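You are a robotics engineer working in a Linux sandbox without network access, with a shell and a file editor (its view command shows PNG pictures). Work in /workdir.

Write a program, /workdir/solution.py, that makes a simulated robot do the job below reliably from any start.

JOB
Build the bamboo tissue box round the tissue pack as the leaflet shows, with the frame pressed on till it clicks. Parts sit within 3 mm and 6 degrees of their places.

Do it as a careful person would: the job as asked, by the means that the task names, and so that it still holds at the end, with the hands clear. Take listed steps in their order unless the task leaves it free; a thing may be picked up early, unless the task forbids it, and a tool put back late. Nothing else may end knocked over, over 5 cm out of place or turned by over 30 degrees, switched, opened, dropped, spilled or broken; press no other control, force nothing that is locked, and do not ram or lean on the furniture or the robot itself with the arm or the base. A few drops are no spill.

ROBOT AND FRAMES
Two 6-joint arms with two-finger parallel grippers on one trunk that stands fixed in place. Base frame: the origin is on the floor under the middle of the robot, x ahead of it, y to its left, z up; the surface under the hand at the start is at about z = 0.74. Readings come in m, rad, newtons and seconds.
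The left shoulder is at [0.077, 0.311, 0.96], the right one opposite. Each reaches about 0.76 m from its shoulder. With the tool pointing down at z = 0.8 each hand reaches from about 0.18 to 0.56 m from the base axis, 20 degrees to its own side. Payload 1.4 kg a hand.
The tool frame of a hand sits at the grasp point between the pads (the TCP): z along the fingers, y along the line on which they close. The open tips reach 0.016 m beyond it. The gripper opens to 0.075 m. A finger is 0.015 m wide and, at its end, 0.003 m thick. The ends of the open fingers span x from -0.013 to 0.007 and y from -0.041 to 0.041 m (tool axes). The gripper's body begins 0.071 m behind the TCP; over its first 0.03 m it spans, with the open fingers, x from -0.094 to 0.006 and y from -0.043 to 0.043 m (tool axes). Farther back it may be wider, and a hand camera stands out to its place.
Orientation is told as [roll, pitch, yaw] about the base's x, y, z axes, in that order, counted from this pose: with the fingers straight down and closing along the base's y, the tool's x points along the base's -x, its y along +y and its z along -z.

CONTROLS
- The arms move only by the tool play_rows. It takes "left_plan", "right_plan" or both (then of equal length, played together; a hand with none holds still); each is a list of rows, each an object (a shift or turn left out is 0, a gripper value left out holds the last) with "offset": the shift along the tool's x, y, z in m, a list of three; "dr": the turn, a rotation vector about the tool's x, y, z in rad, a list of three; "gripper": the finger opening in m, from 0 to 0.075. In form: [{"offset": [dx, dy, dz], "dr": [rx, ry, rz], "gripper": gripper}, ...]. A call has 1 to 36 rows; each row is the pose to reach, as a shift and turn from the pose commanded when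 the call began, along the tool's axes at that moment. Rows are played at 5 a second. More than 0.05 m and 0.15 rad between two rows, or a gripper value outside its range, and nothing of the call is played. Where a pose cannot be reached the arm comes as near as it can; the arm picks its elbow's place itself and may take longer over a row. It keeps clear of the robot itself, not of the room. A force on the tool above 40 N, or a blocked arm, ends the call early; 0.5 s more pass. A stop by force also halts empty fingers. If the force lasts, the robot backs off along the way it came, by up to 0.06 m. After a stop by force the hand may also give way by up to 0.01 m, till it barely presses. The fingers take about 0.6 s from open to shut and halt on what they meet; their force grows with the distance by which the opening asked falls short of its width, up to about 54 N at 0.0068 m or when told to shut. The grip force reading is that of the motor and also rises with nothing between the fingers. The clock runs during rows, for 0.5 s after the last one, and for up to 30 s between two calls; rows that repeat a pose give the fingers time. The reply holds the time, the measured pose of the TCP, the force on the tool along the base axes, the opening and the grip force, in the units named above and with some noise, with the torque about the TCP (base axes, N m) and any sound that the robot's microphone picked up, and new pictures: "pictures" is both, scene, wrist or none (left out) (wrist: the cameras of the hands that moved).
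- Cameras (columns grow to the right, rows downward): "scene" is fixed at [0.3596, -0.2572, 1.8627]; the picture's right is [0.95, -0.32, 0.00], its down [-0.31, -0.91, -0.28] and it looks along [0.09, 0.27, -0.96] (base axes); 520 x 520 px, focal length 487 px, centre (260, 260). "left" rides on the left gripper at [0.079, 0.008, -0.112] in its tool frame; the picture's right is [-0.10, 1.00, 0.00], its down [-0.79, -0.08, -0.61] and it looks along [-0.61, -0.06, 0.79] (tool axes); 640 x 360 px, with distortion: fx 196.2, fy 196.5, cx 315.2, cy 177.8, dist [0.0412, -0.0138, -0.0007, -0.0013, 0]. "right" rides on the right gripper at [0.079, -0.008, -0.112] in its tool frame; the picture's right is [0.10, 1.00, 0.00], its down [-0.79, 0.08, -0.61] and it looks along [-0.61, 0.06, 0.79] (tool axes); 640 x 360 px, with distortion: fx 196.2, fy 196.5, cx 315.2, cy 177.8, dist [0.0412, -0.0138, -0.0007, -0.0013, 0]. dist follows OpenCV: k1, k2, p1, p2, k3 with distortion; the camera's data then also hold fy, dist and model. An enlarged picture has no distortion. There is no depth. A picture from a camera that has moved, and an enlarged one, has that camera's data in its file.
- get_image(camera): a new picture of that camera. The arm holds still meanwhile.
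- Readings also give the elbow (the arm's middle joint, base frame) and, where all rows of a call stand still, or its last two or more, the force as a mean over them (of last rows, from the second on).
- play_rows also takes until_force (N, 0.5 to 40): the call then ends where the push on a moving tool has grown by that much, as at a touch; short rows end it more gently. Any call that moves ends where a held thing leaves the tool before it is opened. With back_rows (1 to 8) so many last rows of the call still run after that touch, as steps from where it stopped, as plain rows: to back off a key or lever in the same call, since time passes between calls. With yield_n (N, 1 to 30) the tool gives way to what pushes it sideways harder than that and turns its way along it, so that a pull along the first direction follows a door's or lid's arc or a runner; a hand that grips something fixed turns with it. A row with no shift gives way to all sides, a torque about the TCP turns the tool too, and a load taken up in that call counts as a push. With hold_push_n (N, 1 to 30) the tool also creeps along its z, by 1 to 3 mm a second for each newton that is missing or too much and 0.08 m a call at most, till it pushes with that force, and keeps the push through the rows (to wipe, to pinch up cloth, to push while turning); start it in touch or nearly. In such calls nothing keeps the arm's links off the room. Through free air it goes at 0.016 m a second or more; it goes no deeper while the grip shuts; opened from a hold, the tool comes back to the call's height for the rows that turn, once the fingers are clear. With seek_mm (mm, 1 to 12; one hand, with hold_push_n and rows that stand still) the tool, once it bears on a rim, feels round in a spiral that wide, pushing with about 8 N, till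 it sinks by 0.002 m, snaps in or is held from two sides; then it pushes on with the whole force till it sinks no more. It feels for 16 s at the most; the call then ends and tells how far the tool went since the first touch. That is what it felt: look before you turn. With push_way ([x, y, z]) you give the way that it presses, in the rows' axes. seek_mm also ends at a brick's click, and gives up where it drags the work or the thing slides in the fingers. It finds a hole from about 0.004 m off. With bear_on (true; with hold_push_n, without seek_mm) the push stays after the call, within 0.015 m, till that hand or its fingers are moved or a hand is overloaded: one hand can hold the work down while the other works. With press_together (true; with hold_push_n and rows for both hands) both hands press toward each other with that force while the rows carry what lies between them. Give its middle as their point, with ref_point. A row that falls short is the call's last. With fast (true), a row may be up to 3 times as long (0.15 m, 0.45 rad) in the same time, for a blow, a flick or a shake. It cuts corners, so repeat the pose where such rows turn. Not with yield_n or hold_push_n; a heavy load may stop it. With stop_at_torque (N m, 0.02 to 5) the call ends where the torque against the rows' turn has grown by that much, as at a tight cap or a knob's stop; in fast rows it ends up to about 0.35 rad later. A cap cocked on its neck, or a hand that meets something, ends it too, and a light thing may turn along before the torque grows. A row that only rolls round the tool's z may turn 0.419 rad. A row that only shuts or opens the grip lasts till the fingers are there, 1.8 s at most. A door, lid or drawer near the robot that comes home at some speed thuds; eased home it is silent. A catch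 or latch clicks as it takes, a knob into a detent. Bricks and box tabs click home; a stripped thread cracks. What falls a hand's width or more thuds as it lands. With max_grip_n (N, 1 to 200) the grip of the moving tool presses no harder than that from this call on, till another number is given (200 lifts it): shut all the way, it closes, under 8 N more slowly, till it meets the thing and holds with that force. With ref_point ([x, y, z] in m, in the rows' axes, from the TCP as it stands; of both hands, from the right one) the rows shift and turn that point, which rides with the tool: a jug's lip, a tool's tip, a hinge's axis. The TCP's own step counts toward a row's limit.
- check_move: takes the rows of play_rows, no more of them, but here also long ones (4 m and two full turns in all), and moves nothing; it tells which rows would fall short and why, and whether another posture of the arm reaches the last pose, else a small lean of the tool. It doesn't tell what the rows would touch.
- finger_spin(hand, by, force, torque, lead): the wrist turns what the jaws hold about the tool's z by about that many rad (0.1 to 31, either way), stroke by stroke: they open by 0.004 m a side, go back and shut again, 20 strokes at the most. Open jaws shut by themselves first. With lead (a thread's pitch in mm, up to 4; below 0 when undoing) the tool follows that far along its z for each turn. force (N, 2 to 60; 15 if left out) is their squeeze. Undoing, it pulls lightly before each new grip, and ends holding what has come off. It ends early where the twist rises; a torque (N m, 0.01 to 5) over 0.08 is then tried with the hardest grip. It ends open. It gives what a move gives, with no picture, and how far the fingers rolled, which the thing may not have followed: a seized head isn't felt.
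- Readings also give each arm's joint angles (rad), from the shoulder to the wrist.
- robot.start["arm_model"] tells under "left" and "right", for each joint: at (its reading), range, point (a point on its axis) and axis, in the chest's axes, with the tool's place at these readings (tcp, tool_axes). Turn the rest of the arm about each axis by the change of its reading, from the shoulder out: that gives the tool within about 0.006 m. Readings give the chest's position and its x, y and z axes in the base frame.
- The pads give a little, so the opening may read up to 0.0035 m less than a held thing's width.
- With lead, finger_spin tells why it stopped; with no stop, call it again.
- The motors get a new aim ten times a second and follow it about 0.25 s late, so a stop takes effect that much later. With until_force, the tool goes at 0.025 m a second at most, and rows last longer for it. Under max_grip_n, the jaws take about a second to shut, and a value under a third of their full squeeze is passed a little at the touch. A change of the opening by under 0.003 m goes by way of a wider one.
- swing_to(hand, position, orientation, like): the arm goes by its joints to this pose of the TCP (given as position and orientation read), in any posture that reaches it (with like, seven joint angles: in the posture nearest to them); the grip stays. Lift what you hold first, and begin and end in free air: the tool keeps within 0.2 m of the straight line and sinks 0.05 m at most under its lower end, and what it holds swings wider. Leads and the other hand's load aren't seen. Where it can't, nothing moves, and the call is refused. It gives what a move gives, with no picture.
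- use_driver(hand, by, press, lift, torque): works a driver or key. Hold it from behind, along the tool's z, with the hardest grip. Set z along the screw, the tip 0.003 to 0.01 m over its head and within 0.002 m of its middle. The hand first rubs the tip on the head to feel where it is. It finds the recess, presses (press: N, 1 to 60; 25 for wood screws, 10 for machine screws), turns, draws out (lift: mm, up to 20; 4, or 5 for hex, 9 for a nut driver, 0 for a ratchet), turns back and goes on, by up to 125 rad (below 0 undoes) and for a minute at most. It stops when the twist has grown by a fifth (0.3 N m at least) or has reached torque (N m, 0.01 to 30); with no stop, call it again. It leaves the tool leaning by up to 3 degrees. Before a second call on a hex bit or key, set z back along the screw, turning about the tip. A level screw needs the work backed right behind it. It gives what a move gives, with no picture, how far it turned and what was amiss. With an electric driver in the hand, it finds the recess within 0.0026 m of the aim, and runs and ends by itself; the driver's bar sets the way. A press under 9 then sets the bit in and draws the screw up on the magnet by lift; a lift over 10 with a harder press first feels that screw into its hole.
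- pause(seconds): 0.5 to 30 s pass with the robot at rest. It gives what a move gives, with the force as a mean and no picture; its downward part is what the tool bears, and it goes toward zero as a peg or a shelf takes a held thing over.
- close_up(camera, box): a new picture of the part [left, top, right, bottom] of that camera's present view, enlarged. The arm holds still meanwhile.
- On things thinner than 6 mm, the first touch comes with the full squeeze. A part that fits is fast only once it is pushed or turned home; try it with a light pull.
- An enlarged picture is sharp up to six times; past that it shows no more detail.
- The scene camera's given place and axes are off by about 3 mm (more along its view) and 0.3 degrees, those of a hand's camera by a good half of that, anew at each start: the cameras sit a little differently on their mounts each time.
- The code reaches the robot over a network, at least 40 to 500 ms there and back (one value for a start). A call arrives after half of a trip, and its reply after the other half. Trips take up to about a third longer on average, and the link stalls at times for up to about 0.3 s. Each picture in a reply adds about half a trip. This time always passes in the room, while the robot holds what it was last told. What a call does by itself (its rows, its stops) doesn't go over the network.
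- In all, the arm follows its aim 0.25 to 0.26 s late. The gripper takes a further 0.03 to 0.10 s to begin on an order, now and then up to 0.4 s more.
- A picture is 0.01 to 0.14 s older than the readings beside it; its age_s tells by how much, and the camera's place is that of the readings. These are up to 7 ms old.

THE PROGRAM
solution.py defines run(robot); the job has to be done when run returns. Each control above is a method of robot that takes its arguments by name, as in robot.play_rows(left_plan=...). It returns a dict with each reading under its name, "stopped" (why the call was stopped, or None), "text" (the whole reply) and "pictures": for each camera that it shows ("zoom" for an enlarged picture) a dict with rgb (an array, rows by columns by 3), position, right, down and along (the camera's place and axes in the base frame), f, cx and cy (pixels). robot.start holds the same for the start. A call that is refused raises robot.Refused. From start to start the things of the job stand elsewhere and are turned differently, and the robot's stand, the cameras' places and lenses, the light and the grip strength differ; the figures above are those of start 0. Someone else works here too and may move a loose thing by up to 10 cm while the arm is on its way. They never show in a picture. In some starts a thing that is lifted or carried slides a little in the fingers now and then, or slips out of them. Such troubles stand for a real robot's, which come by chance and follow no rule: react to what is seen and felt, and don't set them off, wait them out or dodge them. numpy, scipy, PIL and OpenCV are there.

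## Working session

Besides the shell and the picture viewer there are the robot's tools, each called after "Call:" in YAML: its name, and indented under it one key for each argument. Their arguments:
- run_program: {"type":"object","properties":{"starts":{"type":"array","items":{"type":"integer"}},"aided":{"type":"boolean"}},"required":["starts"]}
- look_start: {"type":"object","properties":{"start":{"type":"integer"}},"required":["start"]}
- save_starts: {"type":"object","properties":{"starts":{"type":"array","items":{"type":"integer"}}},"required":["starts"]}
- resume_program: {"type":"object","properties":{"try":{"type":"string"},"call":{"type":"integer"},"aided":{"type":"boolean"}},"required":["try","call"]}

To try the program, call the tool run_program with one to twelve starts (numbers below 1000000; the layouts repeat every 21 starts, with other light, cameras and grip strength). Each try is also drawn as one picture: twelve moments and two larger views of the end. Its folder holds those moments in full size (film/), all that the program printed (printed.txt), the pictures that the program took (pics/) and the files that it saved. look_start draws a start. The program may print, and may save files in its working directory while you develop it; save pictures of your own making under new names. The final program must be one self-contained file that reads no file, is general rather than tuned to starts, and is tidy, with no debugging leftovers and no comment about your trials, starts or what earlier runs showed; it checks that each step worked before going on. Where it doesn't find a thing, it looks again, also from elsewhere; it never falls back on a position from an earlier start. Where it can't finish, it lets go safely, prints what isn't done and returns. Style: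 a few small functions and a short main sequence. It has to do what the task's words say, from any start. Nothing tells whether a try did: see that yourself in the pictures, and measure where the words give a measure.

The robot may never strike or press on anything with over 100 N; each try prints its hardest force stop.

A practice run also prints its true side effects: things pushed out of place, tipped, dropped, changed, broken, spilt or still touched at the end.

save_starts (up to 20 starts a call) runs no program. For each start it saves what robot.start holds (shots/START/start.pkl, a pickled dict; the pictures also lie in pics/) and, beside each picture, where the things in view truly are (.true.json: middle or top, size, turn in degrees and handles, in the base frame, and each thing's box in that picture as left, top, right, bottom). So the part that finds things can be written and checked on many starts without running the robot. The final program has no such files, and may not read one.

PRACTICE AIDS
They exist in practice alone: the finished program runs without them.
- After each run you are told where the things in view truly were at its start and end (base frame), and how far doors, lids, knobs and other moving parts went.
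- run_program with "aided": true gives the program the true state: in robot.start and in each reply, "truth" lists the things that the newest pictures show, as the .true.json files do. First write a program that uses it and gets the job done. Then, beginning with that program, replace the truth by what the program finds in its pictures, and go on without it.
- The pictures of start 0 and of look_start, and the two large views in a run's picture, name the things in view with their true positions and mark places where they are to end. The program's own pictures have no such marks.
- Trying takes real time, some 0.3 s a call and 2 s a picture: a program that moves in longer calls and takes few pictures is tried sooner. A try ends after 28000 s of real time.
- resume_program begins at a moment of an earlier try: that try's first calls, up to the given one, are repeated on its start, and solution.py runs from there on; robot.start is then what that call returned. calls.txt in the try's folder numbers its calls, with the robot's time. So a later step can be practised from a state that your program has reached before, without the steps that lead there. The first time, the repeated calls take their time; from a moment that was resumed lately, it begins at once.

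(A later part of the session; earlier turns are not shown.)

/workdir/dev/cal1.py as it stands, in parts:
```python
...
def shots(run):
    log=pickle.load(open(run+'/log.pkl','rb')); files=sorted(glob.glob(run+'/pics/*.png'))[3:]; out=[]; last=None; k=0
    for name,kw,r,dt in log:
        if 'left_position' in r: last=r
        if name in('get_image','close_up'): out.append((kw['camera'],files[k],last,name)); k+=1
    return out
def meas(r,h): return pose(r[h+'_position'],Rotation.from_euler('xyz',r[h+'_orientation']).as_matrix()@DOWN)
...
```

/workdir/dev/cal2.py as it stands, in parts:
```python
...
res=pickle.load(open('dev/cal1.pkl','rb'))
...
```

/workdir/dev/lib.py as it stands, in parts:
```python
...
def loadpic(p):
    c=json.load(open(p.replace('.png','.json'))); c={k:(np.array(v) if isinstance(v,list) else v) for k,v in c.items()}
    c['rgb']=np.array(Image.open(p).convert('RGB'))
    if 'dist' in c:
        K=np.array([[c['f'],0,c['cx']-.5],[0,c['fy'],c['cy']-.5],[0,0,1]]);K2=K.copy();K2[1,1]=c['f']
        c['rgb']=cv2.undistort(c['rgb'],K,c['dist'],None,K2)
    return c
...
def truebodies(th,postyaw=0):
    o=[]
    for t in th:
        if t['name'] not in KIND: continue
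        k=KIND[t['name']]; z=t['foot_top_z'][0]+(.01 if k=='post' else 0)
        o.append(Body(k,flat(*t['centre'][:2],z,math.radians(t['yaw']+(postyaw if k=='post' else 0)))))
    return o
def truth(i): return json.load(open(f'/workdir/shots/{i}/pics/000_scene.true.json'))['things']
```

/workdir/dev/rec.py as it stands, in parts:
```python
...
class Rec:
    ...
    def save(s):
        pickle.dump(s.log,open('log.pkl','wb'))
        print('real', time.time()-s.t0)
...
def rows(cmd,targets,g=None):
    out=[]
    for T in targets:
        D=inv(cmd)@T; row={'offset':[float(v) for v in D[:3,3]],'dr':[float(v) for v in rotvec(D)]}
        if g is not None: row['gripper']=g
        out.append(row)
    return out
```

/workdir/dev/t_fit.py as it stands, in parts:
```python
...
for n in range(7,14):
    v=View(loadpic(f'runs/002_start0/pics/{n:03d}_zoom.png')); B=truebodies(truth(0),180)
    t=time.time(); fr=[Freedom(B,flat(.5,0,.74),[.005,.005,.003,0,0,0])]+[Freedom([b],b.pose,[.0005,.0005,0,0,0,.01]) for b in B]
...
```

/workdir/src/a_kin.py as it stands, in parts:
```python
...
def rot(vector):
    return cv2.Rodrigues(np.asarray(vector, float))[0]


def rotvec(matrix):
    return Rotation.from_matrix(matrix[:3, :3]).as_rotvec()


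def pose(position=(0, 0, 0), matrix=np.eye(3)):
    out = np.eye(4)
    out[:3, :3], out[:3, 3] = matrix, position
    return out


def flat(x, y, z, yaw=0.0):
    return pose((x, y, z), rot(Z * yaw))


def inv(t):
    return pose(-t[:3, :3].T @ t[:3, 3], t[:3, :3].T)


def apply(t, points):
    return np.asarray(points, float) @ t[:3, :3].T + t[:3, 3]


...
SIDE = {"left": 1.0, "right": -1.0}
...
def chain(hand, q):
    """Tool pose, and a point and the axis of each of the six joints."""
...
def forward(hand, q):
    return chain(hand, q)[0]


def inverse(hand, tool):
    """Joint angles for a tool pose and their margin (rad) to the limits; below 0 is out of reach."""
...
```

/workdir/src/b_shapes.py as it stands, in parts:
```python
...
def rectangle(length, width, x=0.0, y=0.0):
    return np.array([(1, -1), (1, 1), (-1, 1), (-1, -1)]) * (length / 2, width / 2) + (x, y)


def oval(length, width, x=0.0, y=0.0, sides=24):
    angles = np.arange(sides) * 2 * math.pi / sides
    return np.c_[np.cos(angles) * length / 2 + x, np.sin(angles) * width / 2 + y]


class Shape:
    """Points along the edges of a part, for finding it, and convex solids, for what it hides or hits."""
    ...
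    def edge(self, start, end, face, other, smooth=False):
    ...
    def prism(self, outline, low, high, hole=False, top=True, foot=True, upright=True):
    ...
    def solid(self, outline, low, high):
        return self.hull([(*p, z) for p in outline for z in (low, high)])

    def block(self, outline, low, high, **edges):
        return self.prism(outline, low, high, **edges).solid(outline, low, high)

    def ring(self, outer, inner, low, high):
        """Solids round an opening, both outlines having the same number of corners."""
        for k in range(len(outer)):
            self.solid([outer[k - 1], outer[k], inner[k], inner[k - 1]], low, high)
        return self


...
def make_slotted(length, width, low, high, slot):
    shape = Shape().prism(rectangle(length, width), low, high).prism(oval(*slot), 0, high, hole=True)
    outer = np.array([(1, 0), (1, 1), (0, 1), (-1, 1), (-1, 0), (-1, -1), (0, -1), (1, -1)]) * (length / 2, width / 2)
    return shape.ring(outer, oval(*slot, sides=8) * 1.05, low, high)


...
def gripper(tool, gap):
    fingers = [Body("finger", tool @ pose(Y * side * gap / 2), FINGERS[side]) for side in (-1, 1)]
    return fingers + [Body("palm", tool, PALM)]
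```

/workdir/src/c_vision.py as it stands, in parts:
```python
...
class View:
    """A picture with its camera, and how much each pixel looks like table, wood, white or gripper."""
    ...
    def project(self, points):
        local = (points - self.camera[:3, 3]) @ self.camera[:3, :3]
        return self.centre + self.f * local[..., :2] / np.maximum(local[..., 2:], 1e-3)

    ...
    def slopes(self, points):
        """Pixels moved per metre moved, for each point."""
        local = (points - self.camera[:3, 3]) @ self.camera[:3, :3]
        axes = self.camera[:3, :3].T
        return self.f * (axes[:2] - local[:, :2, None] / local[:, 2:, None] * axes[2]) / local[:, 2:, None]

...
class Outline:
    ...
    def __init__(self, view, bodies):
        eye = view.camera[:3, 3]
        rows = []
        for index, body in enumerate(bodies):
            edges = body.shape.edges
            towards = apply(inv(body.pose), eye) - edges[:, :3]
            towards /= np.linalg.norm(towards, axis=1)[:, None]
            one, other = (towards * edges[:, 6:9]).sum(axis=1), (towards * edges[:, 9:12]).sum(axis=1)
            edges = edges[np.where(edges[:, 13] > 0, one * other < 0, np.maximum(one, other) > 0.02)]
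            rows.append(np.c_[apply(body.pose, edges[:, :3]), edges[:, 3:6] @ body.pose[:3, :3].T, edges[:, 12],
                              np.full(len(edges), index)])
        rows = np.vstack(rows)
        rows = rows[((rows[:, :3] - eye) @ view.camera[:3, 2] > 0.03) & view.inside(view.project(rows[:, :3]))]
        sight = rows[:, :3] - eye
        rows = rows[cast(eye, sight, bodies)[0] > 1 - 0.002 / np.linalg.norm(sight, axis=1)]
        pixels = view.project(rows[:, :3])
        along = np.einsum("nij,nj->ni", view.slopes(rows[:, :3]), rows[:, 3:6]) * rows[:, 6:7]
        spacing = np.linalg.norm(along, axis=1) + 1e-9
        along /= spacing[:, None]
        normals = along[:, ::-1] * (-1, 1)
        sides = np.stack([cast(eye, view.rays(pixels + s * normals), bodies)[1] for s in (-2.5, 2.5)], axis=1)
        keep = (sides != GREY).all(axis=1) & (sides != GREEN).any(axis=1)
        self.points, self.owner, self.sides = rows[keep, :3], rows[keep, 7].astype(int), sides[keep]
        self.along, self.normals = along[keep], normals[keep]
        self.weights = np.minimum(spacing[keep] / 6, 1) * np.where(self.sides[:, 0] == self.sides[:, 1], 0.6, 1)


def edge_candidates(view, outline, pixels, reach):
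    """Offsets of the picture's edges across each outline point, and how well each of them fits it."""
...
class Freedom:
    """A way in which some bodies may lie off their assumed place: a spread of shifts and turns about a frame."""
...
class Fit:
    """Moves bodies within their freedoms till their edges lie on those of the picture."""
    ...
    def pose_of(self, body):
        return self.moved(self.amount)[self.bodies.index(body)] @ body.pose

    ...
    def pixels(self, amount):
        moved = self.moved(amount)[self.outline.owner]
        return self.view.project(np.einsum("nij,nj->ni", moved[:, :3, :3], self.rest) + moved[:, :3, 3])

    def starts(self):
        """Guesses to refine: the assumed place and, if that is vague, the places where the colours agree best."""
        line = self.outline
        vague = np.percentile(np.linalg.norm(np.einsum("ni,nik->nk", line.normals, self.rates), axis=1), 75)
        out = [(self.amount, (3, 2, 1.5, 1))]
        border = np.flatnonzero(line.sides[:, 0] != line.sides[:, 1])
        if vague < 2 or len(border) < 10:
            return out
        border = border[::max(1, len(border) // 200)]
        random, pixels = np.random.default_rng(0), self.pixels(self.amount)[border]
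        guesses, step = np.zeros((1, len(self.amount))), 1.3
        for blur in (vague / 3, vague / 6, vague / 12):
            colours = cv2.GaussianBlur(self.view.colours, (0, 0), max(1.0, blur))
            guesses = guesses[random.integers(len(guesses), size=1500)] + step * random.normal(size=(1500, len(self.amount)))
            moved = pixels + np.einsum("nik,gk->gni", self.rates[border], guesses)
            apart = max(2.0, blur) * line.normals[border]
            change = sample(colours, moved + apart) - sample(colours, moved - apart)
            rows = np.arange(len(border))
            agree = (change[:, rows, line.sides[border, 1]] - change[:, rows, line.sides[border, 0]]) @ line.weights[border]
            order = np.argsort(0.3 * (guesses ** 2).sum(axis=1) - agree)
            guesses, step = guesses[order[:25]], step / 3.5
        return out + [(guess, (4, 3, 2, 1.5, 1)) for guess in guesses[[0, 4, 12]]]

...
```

```bash
cd /workdir; cat > dev/cal5.py <<'E'
exec(open('dev/cal2.py').read().split('W=np.r_')[0])
for st,h in itertools.product(res,SIDE):
    R=[x for x in res[st] if x['h']==h and x['sup'][1]>250]
    e=np.array([np.r_[(x['true'][:3,3]-x['T'][:3,3])*1000,np.degrees(rotvec(x['true']@inv(x['T'])))] for x in R]); print(st,h,e.mean(0).round(1),e.std(0).round(1),np.abs(e).max(0).round(1))
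    if (st,h)==(7,'left'):
        for x,ee in zip(R,e): print('   ',x['T'][:3,3].round(2),x['T'][:3,2].round(2),ee.round(1))
E
python3 dev/cal5.py
```

```text
10 left [-2.9  2.6 -1.8  1.1  0.   2.7] [1.9 3.4 3.1 0.8 0.7 0.2] [4.9 9.4 7.9 2.4 1.5 3.2]
10 right [ 1.9 -0.3 -3.9 -2.2 -1.4  0.8] [1.2 2.2 2.2 0.3 0.8 0.5] [4.3 4.8 7.9 2.9 2.8 1.4]
3 left [-2.5 -0.7  2.8  0.3 -2.9  0.9] [2.4 3.4 2.4 1.  0.4 0.2] [9.7 9.2 6.7 1.9 3.7 1.2]
3 right [-0.7  3.  -0.6 -0.6 -3.3  1.4] [1.9 3.9 2.6 0.8 0.4 0.3] [ 3.9 10.6  7.4  1.9  4.   2. ]
7 left [-2.5 -5.3  1.3 -1.  -5.7 -0.8] [5.4 7.  5.5 2.  0.8 0.2] [20.2 16.5 15.6  4.9  6.8  1.1]
    [0.5  0.33 0.91] [ 0.01  0.01 -1.  ] [-1.1 -0.1  5.3  0.2 -6.3 -0.7]
    [0.56 0.04 0.9 ] [ 0.45 -0.32 -0.84] [-1.9 -7.  15.6 -1.1 -5.8 -0.6]
    [0.41 0.06 0.91] [ 0.  0. -1.] [ -4.1 -12.5  -3.3  -2.3  -5.5  -1.1]
    [0.32 0.22 0.9 ] [ 0.  0. -1.] [ 1.5 -6.1 -2.1 -1.  -6.1 -0.8]
    [0.37 0.28 0.91] [ 0.  0. -1.] [ 1.3 -3.8  0.4  0.2 -6.2 -0.9]
    [0.48 0.32 0.91] [-0.  0. -1.] [ 4.3  4.6  3.8  1.5 -6.8 -0.8]
    [0.38 0.06 0.9 ] [ 0.65  0.09 -0.75] [-20.2  -3.8 -10.6  -1.2  -3.3  -0.6]
    [0.45 0.29 0.89] [ 0.26  0.04 -0.96] [ 1.1  2.1  6.8  0.9 -5.6 -0.6]
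    [0.38 0.32 0.89] [-0.03 -0.   -1.  ] [ 0.6  0.1  2.8  0.1 -6.1 -0.7]
    [0.41 0.39 0.91] [ 0.  0. -1.] [-0.5  3.4  6.3  1.  -5.9 -0.8]
    [0.29 0.15 0.92] [ 0.34 -0.32 -0.89] [-6.8 -8.9  7.4 -4.1 -5.3  0. ]
    [0.29 0.05 0.92] [ 0.  0. -1.] [ -6.6 -16.5  -6.3  -4.2  -5.1  -0.8]
    [0.4  0.28 0.89] [ 0.12 -0.05 -0.99] [ 1.3  3.   3.5  1.5 -5.9 -0.4]
    [ 0.29 -0.01  0.91] [-0.06 -0.27 -0.96] [ -5.6 -16.2  -1.5  -2.7  -5.8  -0.7]
    [0.33 0.26 0.89] [ 0. -0. -1.] [ 0.7 -5.9  2.  -1.1 -6.1 -0.8]
    [0.39 0.34 0.9 ] [ 0.  0. -1.] [ 0.9  4.   0.7  2.  -5.9 -0.7]
    [0.4  0.28 0.89] [-0. -0. -1.] [ 0.9 -4.5  0.4  0.  -6.2 -1. ]
    [0.42 0.19 0.92] [-0.  0. -1.] [-0.2 -7.2 -1.6 -1.1 -6.2 -1. ]
    [ 0.35 -0.03  0.92] [ 0. -0. -1.] [ -5.1 -14.5  -0.2  -2.8  -5.1  -1. ]
    [ 0.3  -0.06  0.9 ] [-0. -0. -1.] [-10.7 -16.3  -4.   -4.9  -4.1  -1. ]
7 right [ 0.9  1.8 -2.8 -2.1 -2.   2.6] [1.7 2.4 2.6 0.5 0.8 0.4] [3.7 7.8 9.  3.1 3.4 3. ]
```

```bash
cd /workdir; cat > dev/cal6.py <<'E'
exec(open('dev/cal2.py').read().split('W=np.r_')[0])
from scipy.optimize import least_squares
W=np.r_[[1/.0007]*3,[1/.003]*3]
def tq2(h,q,cx):
    T,P,A=chain(h,q)
    com=[(P[1]+P[2])/2,(P[2]+P[3])/2,(P[3]+P[4])/2,P[4],apply(T,(-.044+cx,0,-.09))];m=[1.2,1.0,.45,.35,.75];first=[1,2,3,4,5]
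    return np.array([sum(np.cross(c-P[j],-Z*9.8*mm)@A[j] for c,mm,f in zip(com,m,first) if f>=j) for j in range(6)])
SG=dict(off=[.04]*6,base=[.02]*3,tool=[.002]*3,toolr=[.003]*3,toolR=[.02]*3,flex=[0,.003,.003,.02,.02,.02],sign=[0,0,0,.01,.01,.01],baser=[.01]*3,step=[.005]*6,roll=[.01]*4)
def model(h,d,p):
    q,tq,step=d; z=np.zeros(6)
    dq=p['off']+p.get('flex',z)*tq+p.get('sign',z)*np.tanh(tq/.03)+p.get('step',z)*step
    if 'roll' in p: dq=dq+np.r_[0,0,0,p['roll'].reshape(2,2)@[np.sin(q[5]),np.cos(q[5])],0]
    b=pose((.06,.3*SIDE[h],.96))
    return b@pose(p.get('base',z[:3]),rot(p.get('baser',z[:3])))@inv(b)@forward(h,q+dq)@pose(p.get('tool',z[:3]),rot(p.get('toolr',z[:3])+p.get('toolR',z[:3])))
b0=['off','base','tool']
for sets,cx in ((b0+['toolr'],0),(b0+['toolR'],0),(b0+['toolr','roll'],0),(b0+['toolr','flex'],.015),(b0+['toolr','flex','sign'],.015),(b0+['toolr','flex','sign'],.005),(b0+['toolR','flex','baser'],.015),(b0+['toolR','flex','step'],.015)):
    out=[];par=[]
    for st,h in itertools.product(res,SIDE):
        R=[x for x in res[st] if x['h']==h]; q=np.array([inverse(h,x['T'])[0] for x in R]); step=np.sign(np.diff(q,axis=0,prepend=q[:1]))
        k=[i for i,x in enumerate(R) if x['sup'][1]>250]; D={i:(q[i],tq2(h,q[i],cx),step[i]) for i in k}
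        cuts=np.cumsum([0]+[len(SG[s]) for s in sets])
        def P_(x): return {s:x[a:b]*SG[s] for s,a,b in zip(sets,cuts,cuts[1:])}
        def r(x):
            p=P_(x);o=[]
            for i in k: M=model(h,D[i],p); o.append(W*np.r_[R[i]['true'][:3,3]-M[:3,3],rotvec(R[i]['true']@inv(M))])
            return np.r_[np.ravel(o),x]
        s=least_squares(r,np.zeros(cuts[-1]),max_nfev=5); n=6*len(k); Hh=np.einsum('ij,ji->i',s.jac,np.linalg.pinv(s.jac))[:n]
        e=(s.fun[:n]/(1-Hh)).reshape(-1,6)/W*np.r_[[1000]*3,[57.3]*3]; out.append(np.sqrt((e**2).mean(0))); par.append(np.concatenate(list(P_(s.x).values()))*1000)
    print(sets,cx,np.mean(out,0).round(2));print(np.round(par).astype(int))
E
python3 dev/cal6.py
```

```text
['off', 'base', 'tool', 'toolr'] 0 [1.21 1.6  2.6  0.52 0.41 0.19]
[[   6   -3   13    3   19   52    3    0   -4    3    0   -4   -4    0    0]
 [  11   -1   14  -18   45   -6   -1    2    0   -2    0    0    4   -3    0]
 [   8   -2   11  -54   25   21   -9    1   -1    3   -1   -6   -3   -1    0]
 [   8    5    4  -61   28  -19  -13    1    0   -1   -1   -2    2    0    0]
 [   2  -11   10 -100   11  -15  -19    1   -8    0   -3   -7   -7   -3    0]
 [   7   -2   -8   -9   42  -43   -5    5   -6   -2    0    0    4    2    0]]
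['off', 'base', 'tool', 'toolR'] 0 [1.21 1.6  2.6  0.52 0.41 0.19]
[[   6   -3   13    3   19   43    3    0   -4    3    0   -4   -5    0   -9]
 [  11   -1   14  -18   45   -5   -1    2    0   -2    0    0    4   -4   -2]
 [   8   -2   11  -54   25   20   -9    1   -1    3   -1   -6   -3   -1   -1]
 [   8    5    4  -61   28  -18  -13    1    0   -1   -1   -2    2    0   -1]
 [   2  -10   10 -100   11   -4  -19    1   -8    0   -3   -7   -7   -3   12]
 [   7   -2   -8   -9   42  -35   -5    5   -6   -2    0    0    5    2   -7]]
['off', 'base', 'tool', 'toolr', 'roll'] 0 [1.28 1.57 2.59 0.54 0.42 0.19]
[[   5   -2   13    4   18   52    3    0   -4    1    0   -4   -2   -8    0    2    7  -10    4]
 [  11   -1   14  -19   45   -6   -1    2    0   -2    0    0    2   -4    0    1    1    0    2]
 [   8   -2   10  -54   23   21   -9    1   -1    2   -1   -6   -2   -5    0    0    4   -6    4]
 [   9    6    7  -65   27  -19  -13    1    1   -2   -1   -2    1   -3    0    1    6   -3    2]
 [   1  -11    9 -103   10  -15  -19    1   -8   -1   -4   -7    0   -5    1    4    8   -2    9]
 [   7   -2   -6  -12   41  -42   -5    5   -5   -2    1    0    1    0    0    2    4   -2    5]]
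['off', 'base', 'tool', 'toolr', 'flex'] 0.015 [1.26 1.54 2.67 0.55 0.41 0.2 ]
[[  6 -18  -7  13  20  52   3   0  -7   2   0  -4  -3  -2   0   0   1   3   1 -19 -28]
 [ 11 -13   5 -14  45  -6   0   2  -1  -2   0   2   4  -3   0   0   1   2   2   8  -2]
 [  8 -11  -5 -48  25  21  -9   0  -3   2  -1  -6  -3  -2   0   0   1   3  -2 -11  -9]
 [  9 -12 -15 -56  28 -18 -12   1  -1  -2  -1  -1   2   1   0   0   1   4  -4   5  -6]
 [  2 -17  59 -90  12 -15 -20   1  -9   0  -3  -6  -6  -2   0   0   0 -12  25  18 -27]
 [  7 -17  -3  -3  42 -42  -5   5  -6  -2   0   2   4   3   0   0   1  -1  12  15  -6]]
['off', 'base', 'tool', 'toolr', 'flex', 'sign'] 0.015 [1.26 1.56 2.68 0.56 0.43 0.21]
[[  5 -18  -8  13  20  52   3   0  -7   2   0  -4  -3  -2   0   0   1   4   2 -16 -15   0   0   0   0  -1  -2]
 [ 12 -13   6 -15  45  -6   0   2  -1  -2   0   2   4  -4   0   0   1   2   5  25  -1   0   0   0  -1  -3   0]
 [  7 -12  -5 -48  24  21  -9   0  -3   2  -1  -6  -3  -3   0   0   1   3   1  -1  -9   0   0   0  -1  -3   0]
 [  9 -11 -14 -57  28 -18 -12   1  -1  -2  -1  -1   2   0   0   0   1   4   0  18   0   0   0   0  -1  -2  -3]
 [  3 -19  53 -89  13 -14 -19   1 -10   1  -3  -6  -5   1   0   0   0 -11  14   8 -17   0   0   0   4   3  -2]
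 [  8 -17  -3  -3  42 -42  -5   5  -6  -2   0   2   4   2   0   0   1  -1  12  31   1   0   0   0   0  -2  -3]]
['off', 'base', 'tool', 'toolr', 'flex', 'sign'] 0.005 [1.27 1.57 2.69 0.57 0.42 0.22]
[[  6 -17 -10  10  20  52   4   0  -6   2   0  -4  -3   0   0   0   1   4   0 -24  -2   0   0   0   0   1  -8]
 [ 11 -12   3 -16  45  -6   0   2   0  -2   0   2   4  -3   0   0   1   3   4   4   0   0   0   0  -1   1  -1]
 [  8 -11  -7 -50  25  21  -9   0  -2   2  -1  -6  -2  -1   0   0   1   3  -2 -13  -1   0   0   0   0   0  -3]
 [  9 -11 -16 -57  28 -18 -12   1  -1  -2  -1  -1   2   0   0   0   1   4  -2  -8  -1   0   0   0  -1   1  -5]
 [  3 -19  47 -89  14 -14 -20   1 -10   1  -3  -6  -4   2   0   0   0 -10  11 -13  -3   0   0   0   5   8  -8]
 [  7 -17  -4  -3  42 -43  -5   5  -6  -2   0   2   4   3   0   0   1  -1  10  -3  -1   0   0   0   1   3  -5]]
['off', 'base', 'tool', 'toolR', 'flex', 'baser'] 0.015 [1.21 1.44 1.71 0.36 0.38 0.18]
[[  4  17  -8   8   6  42   3   0  -5   2   0  -4  -3  -1 -11   0   0   4  -2   1  -1   7 -28   0]
 [ 10  14  -2 -17  39  -5  -1   2   0  -2   0   2   4  -2  -2   0   0   3   2  14   2   1 -18   1]
 [  7  12  -6 -51  18  20  -9   1  -2   3  -1  -5  -2  -1  -2   0   0   3  -4   1  10   3 -19   0]
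 [  7  15 -18 -59  22 -18 -13   1   0  -1  -1  -1   2   2  -1   0   0   5  -5  10  -2  -1 -18   0]
 [ -1  -1  69 -93  -5  -4 -20   1  -8   0  -2  -6  -7  -4  11   0   0 -14  20   4  -3  15 -13   0]
 [  6  26 -11  -9  34 -36  -6   5  -4  -2   0   3   5   5  -7   0   0   0  10  24   0   1 -28   0]]
['off', 'base', 'tool', 'toolR', 'flex', 'step'] 0.015 [1.3  1.52 2.79 0.55 0.42 0.2 ]
[[  5 -12   0   4  20  43   3   0  -4   2   0  -4  -3  -2  -9   0   1   4  -2 -16 -28   0  -1  -3  -2   1   0]
 [ 12 -19   9 -14  45  -3   1   2  -1  -2   0   2   4  -4  -2   0   1   1   3   3  -2   1  -1   0   0  -1   0]
 [  8  -9  -5 -51  25  20  -9   0  -2   2  -1  -6  -3  -2  -1   0   0   3  -5 -13  -9   0  -1  -1  -2   0   0]
 [  9 -20 -10 -52  28 -17 -11   1  -3  -2  -1  -2   2   0  -1   0   2   3  -7   3  -6   1  -1  -2  -2   0   0]
 [  2 -23  48 -87  12  -2 -19   1 -10   0  -3  -5  -6  -3  12   0   1 -10  20  10 -24   0  -2   1  -1  -1   1]
 [  8 -26   3  -1  42 -34  -4   5  -6  -2   0   2   5   2  -8   0   2  -2  11   7  -6   2  -2  -1  -1  -3   0]]
```

```bash
cd /workdir; cat > dev/fing.py <<'E'
__name__='x'
exec(open('dev/cal1.py').read())
ims=[]
for st in (10,3,7):
  for cam,fn,r,name in shots(f'runs/005_start{st}'):
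    if cam=='scene': continue
    v=View(loadpic(fn))
    if v.f<400: continue
    T=meas(r,cam); gap=r[cam+'_finger_gap']; print(st,cam,gap,(inv(T)@v.camera)[:3,3]*1000,np.degrees(rotvec(inv(T)@v.camera)))
    im=np.clip(v.rgb*1.6,0,255).astype('u1')
    for s in(-1,1):
        pts=np.array([(-29,0,-8),(-5,0,16),(7,0,16),(7,0,-20),(7,0,16),(7,3,16),(7,8,-8)])/1000*(1,s,1)+Y*s*gap/2
        cv2.polylines(im,[(v.project(apply(T,pts))*16).astype('i4')],False,(255,0,0),1,cv2.LINE_AA,4)
    ims.append(im[60:330] if gap>.01 else im[60:330,200:440])
m=np.vstack([np.hstack(ims[k:k+4]) for k in(0,4,8)]); Image.fromarray(m).save('pics/m1.png')
E
python3 dev/fing.py
```

```text
10 left 0.0749 [  77.755    7.49  -113.485] [-28.468 -31.458  91.669]
10 left 0.0001 [  77.785    7.465 -113.178] [-28.403 -31.423  91.726]
10 right 0.075 [  78.92    -7.457 -113.285] [-30.619 -27.691  81.066]
10 right 0.0 [  79.161   -7.412 -113.12 ] [-30.694 -27.769  81.105]
3 left 0.0748 [  79.941    8.098 -113.024] [-28.52  -31.366  91.699]
3 left 0.0001 [  79.917    7.887 -113.056] [-28.512 -31.442  91.714]
3 right 0.0752 [  78.847   -7.772 -113.22 ] [-30.544 -27.705  81.066]
3 right 0.0 [  78.711   -7.749 -113.25 ] [-30.488 -27.727  81.03 ]
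7 left 0.0751 [  80.098    8.474 -113.108] [-28.468 -31.475  91.741]
7 left 0.0001 [  80.236    8.051 -112.941] [-28.502 -31.468  91.7  ]
7 right 0.0749 [  78.738   -8.036 -113.127] [-30.623 -27.693  81.125]
7 right 0.0 [  78.58    -8.056 -113.027] [-30.596 -27.676  81.056]
```

View /workdir/pics/m1.png

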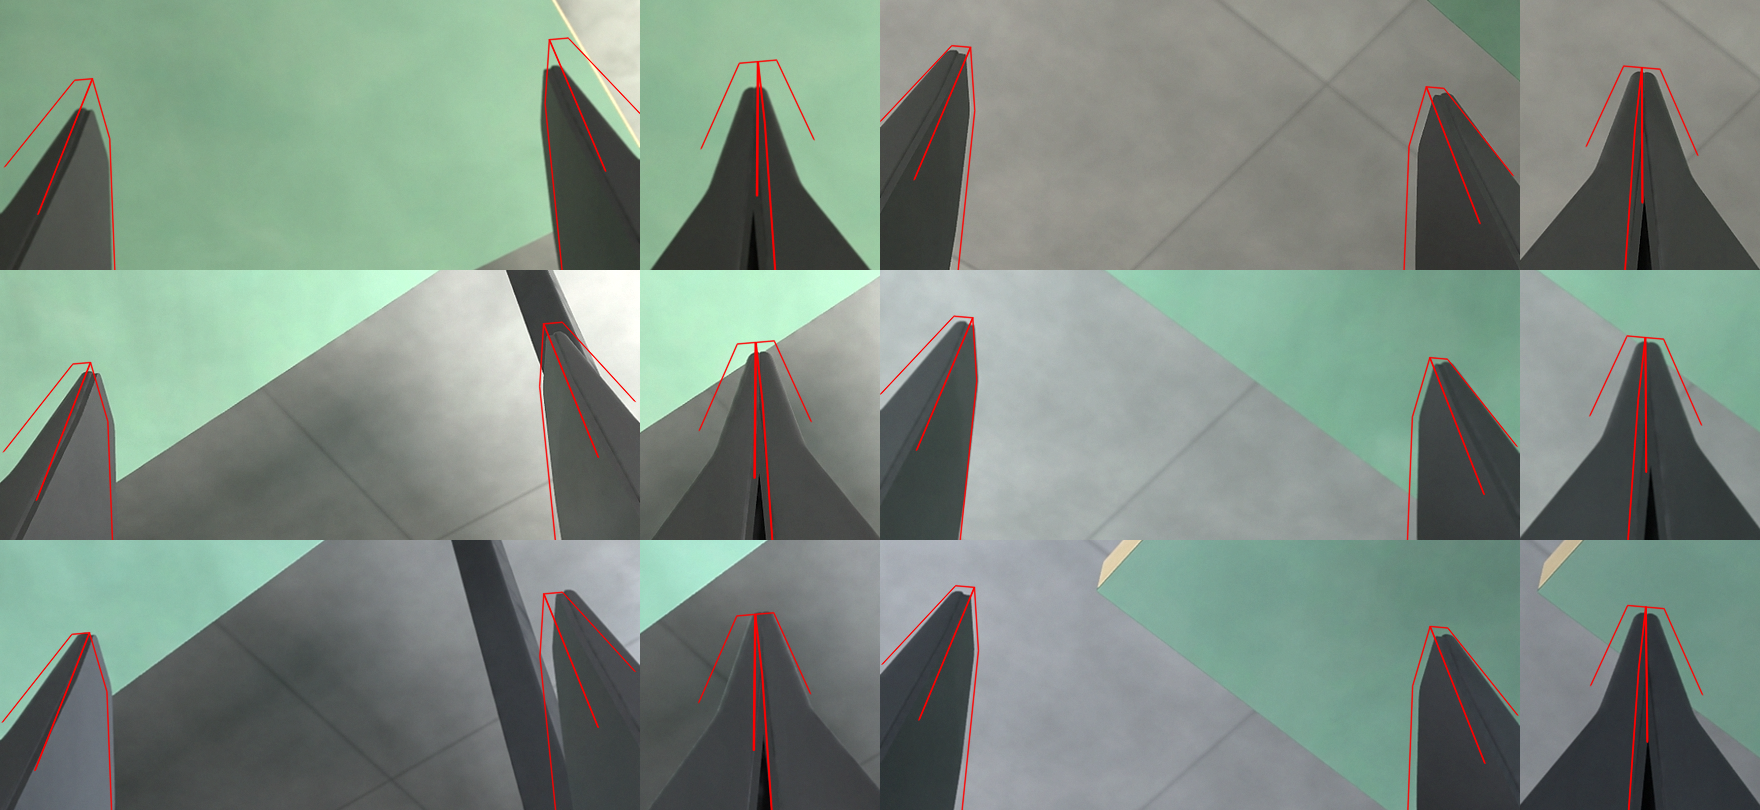

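```bash
cd /workdir; python3 - <<'E'
import re
s=open('src/c_vision.py').read()
s=s.replace("""        keep = (sides != GREY).all(axis=1) & (sides != GREEN).any(axis=1)
""","""        own = np.array([body.shape.colour for body in bodies])[rows[:, 7].astype(int)]
        keep = np.where(own == GREY, (sides == GREEN).sum(axis=1) == 1, (sides != GREY).all(axis=1) & (sides != GREEN).any(axis=1))
""")
open('src/c_vision.py','w').write(s)
E
cat > dev/dims.py <<'E'
__name__='x'
exec(open('dev/cal1.py').read())
from scipy.spatial import cKDTree
def board(L=150,W=120,H=12,sx=64,sy=49,s=10.6,rl=70,ry=33,rw=6,rh=22):
    sh=Shape().block(rectangle(L,W),0,H)
    for x,y in np.sign(CORNERS)*(sx,sy): sh.prism(rectangle(s,s,x,y),2,H,hole=True,foot=False)
    for y in(-ry,ry): sh.block(rectangle(rl,rw,0,y),H,rh,foot=False)
    return sh
def post(w=20,H=75,g=6,d=3.5,pd=8,go=0):
    w=w/2;a,b=go-g/2,go+g/2
    o=np.array([(-w,-w),(w,-w),(w,a),(d,a),(d,b),(w,b),(w,w),(b,w),(b,d),(a,d),(a,w),(-w,w)])
    sh=Shape().prism(o,0,H,foot=False,upright=False).block(rectangle(2*w,2*w),0,H,top=False)
    for s in(a,b): sh.edge((w,s,0),(w,s,H),X,X).edge((s,w,0),(s,w,H),Y,Y)
    return sh.prism(oval(pd,pd,sides=12),H,H+6,foot=False,top=False).solid(oval(8,8,sides=6),H,83)
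def frame(L=150,W=120,H=12,l=108,w=78,x=64,y=49,d=9.5):
    o,i=rectangle(L,W),rectangle(l,w); sh=Shape().prism(o,0,H).prism(i,0,H,hole=True).ring(o,i,0,H)
    for a,b in np.sign(CORNERS)*(x,y): sh.prism(oval(d,d,a,b,12),0,H,hole=True,foot=False)
    return sh
def plate(L=100,W=56,H=10,a=64,b=28): return make_slotted(L,W,0,H,(a,b))
def lid(L=122,W=92,lo=8,H=14,a=64,b=28): return make_slotted(L,W,lo,H,(a,b))
def pack(L=104,W=58,H=50): return Shape(WHITE).block(rectangle(L,W),0,H,foot=False)
def rack(L=132,W=160,H=20,sl=121,sw=5.4,a=21,b=63):
    sh=Shape().block(rectangle(L,W),0,H)
    for y in(-b,-a,a,b): sh.prism(rectangle(sl,sw,0,y),6,H,hole=True,foot=False)
    return sh
def stand(L=220,W=50,H=18): return Shape().block(rectangle(L,W),0,H)
def short(L=87,t=4,H=74): return Shape().block(rectangle(L,t),0,H)
def long(L=117,t=4,H=74): return Shape().block(rectangle(L,t),0,H)
import inspect
F={f.__name__:f for f in(board,post,frame,plate,lid,pack,rack,stand,short,long)}
Pm={k:{n:float(p.default) for n,p in inspect.signature(f).parameters.items()} for k,f in F.items()}
def resid(f):
    off,fits=edge_candidates(f.view,f.outline,f.pixels(f.amount),4); near=fits*np.exp(-.5*(off/1.5)**2); k=near.argmax(1); i=np.arange(len(k))
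    return off[i,k],near[i,k]
pics=[(f'runs/002_start0/pics/{n:03d}_zoom.png',0,None) for n in range(7,14)]
for st in(10,3,7): pics+=[(fn,st,None) for cam,fn,r,name in shots(f'runs/005_start{st}') if cam=='scene' and name=='close_up']
pics+=[(fn,10,r) for cam,fn,r,name in shots('runs/003_start10') if name=='close_up']
state={}
for it in range(3):
    for k in F: SHAPES[k]=F[k](**Pm[k])
    Dv={k:[(F[k](**{**Pm[k],n:Pm[k][n]+1e-3}).edges[:,:3]-SHAPES[k].edges[:,:3])*1e3 if len(F[k](**{**Pm[k],n:Pm[k][n]+1e-3}).edges)==len(SHAPES[k].edges) else (SHAPES[k].edges[:,:3]-F[k](**{**Pm[k],n:Pm[k][n]-1e-3}).edges[:,:3])*1e3 for n in Pm[k]] for k in F}
    cuts=dict(zip(F,np.cumsum([0]+[len(Pm[k]) for k in F]))); n=sum(len(p) for p in Pm.values()); H=np.eye(n)*1;g=np.zeros(n)
    for fn,st,r in pics:
        v=View(loadpic(fn)); B=truebodies(truth(st),180); G=gripper(meas(r,'left'),r['left_finger_gap']) if r else []
        if fn in state:
            for b,p in zip(B,state[fn]): b.pose=p
        top=Freedom(B,meas(r,'left'),np.array([.008]*3+[.05]*3)*(.1 if it else 1)) if r else Freedom(B,flat(.5,0,.74),np.array([.006,.006,.001,0,0,0])*(.1 if it else 1))
        f=Fit(v,B+G,[top]+[Freedom([b],b.pose,[.0004,.0004,0,0,0,.007]) for b in B]); state[fn]=[f.pose_of(b) for b in B]
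        e,w=resid(f); L=f.outline; w=w*L.weights; J=np.zeros((len(e),n)); sl=np.einsum('ni,nij->nj',L.normals,v.slopes(L.points))
        for i,b in enumerate(B):
            m=L.owner==i
            if m.any():
                idx=cKDTree(b.shape.edges[:,:3]).query(apply(inv(b.pose),f.rest[m]))[1]
                for j,d in enumerate(Dv[b.kind]): J[m,cuts[b.kind]+j]=(sl[m]*(d[idx]@f.pose_of(b)[:3,:3].T)).sum(1)
        Jc=np.einsum('ni,nik->nk',L.normals,f.rates); Hi=np.linalg.inv((Jc.T*w)@Jc+np.eye(Jc.shape[1])*.3); C=(J.T*w)@Jc
        H+=(J.T*w)@J-C@Hi@C.T; g+=(J.T*w)@e-C@Hi@(Jc.T*w)@e
    d=np.linalg.solve(H,g)
    for k in F:
        for j,nm in enumerate(Pm[k]): Pm[k][nm]+=d[cuts[k]+j]
for k in F: print(k,{a:round(float(b),2) for a,b in Pm[k].items()})
E
time python3 dev/dims.py
```

```text
Traceback (most recent call last):
  File "/workdir/dev/dims.py", line 41, in <module>
    Dv={k:[(F[k](**{**Pm[k],n:Pm[k][n]+1e-3}).edges[:,:3]-SHAPES[k].edges[:,:3])*1e3 if len(F[k](**{**Pm[k],n:Pm[k][n]+1e-3}).edges)==len(SHAPES[k].edges) else (SHAPES[k].edges[:,:3]-F[k](**{**Pm[k],n:Pm[k][n]-1e-3}).edges[:,:3])*1e3 for n in Pm[k]] for k in F}
                                                                                                                                                                 ~~~~~~~~~~~~~~~~~~~~~^~~~~~~~~~~~~~~~~~~~~~~~~~~~~~~~~~~~~~~~~~~~~~
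ValueError: operands could not be broadcast together with shapes (282,3) (280,3) 

real	0m1.052s
user	0m1.044s
sys	0m0.147s
```

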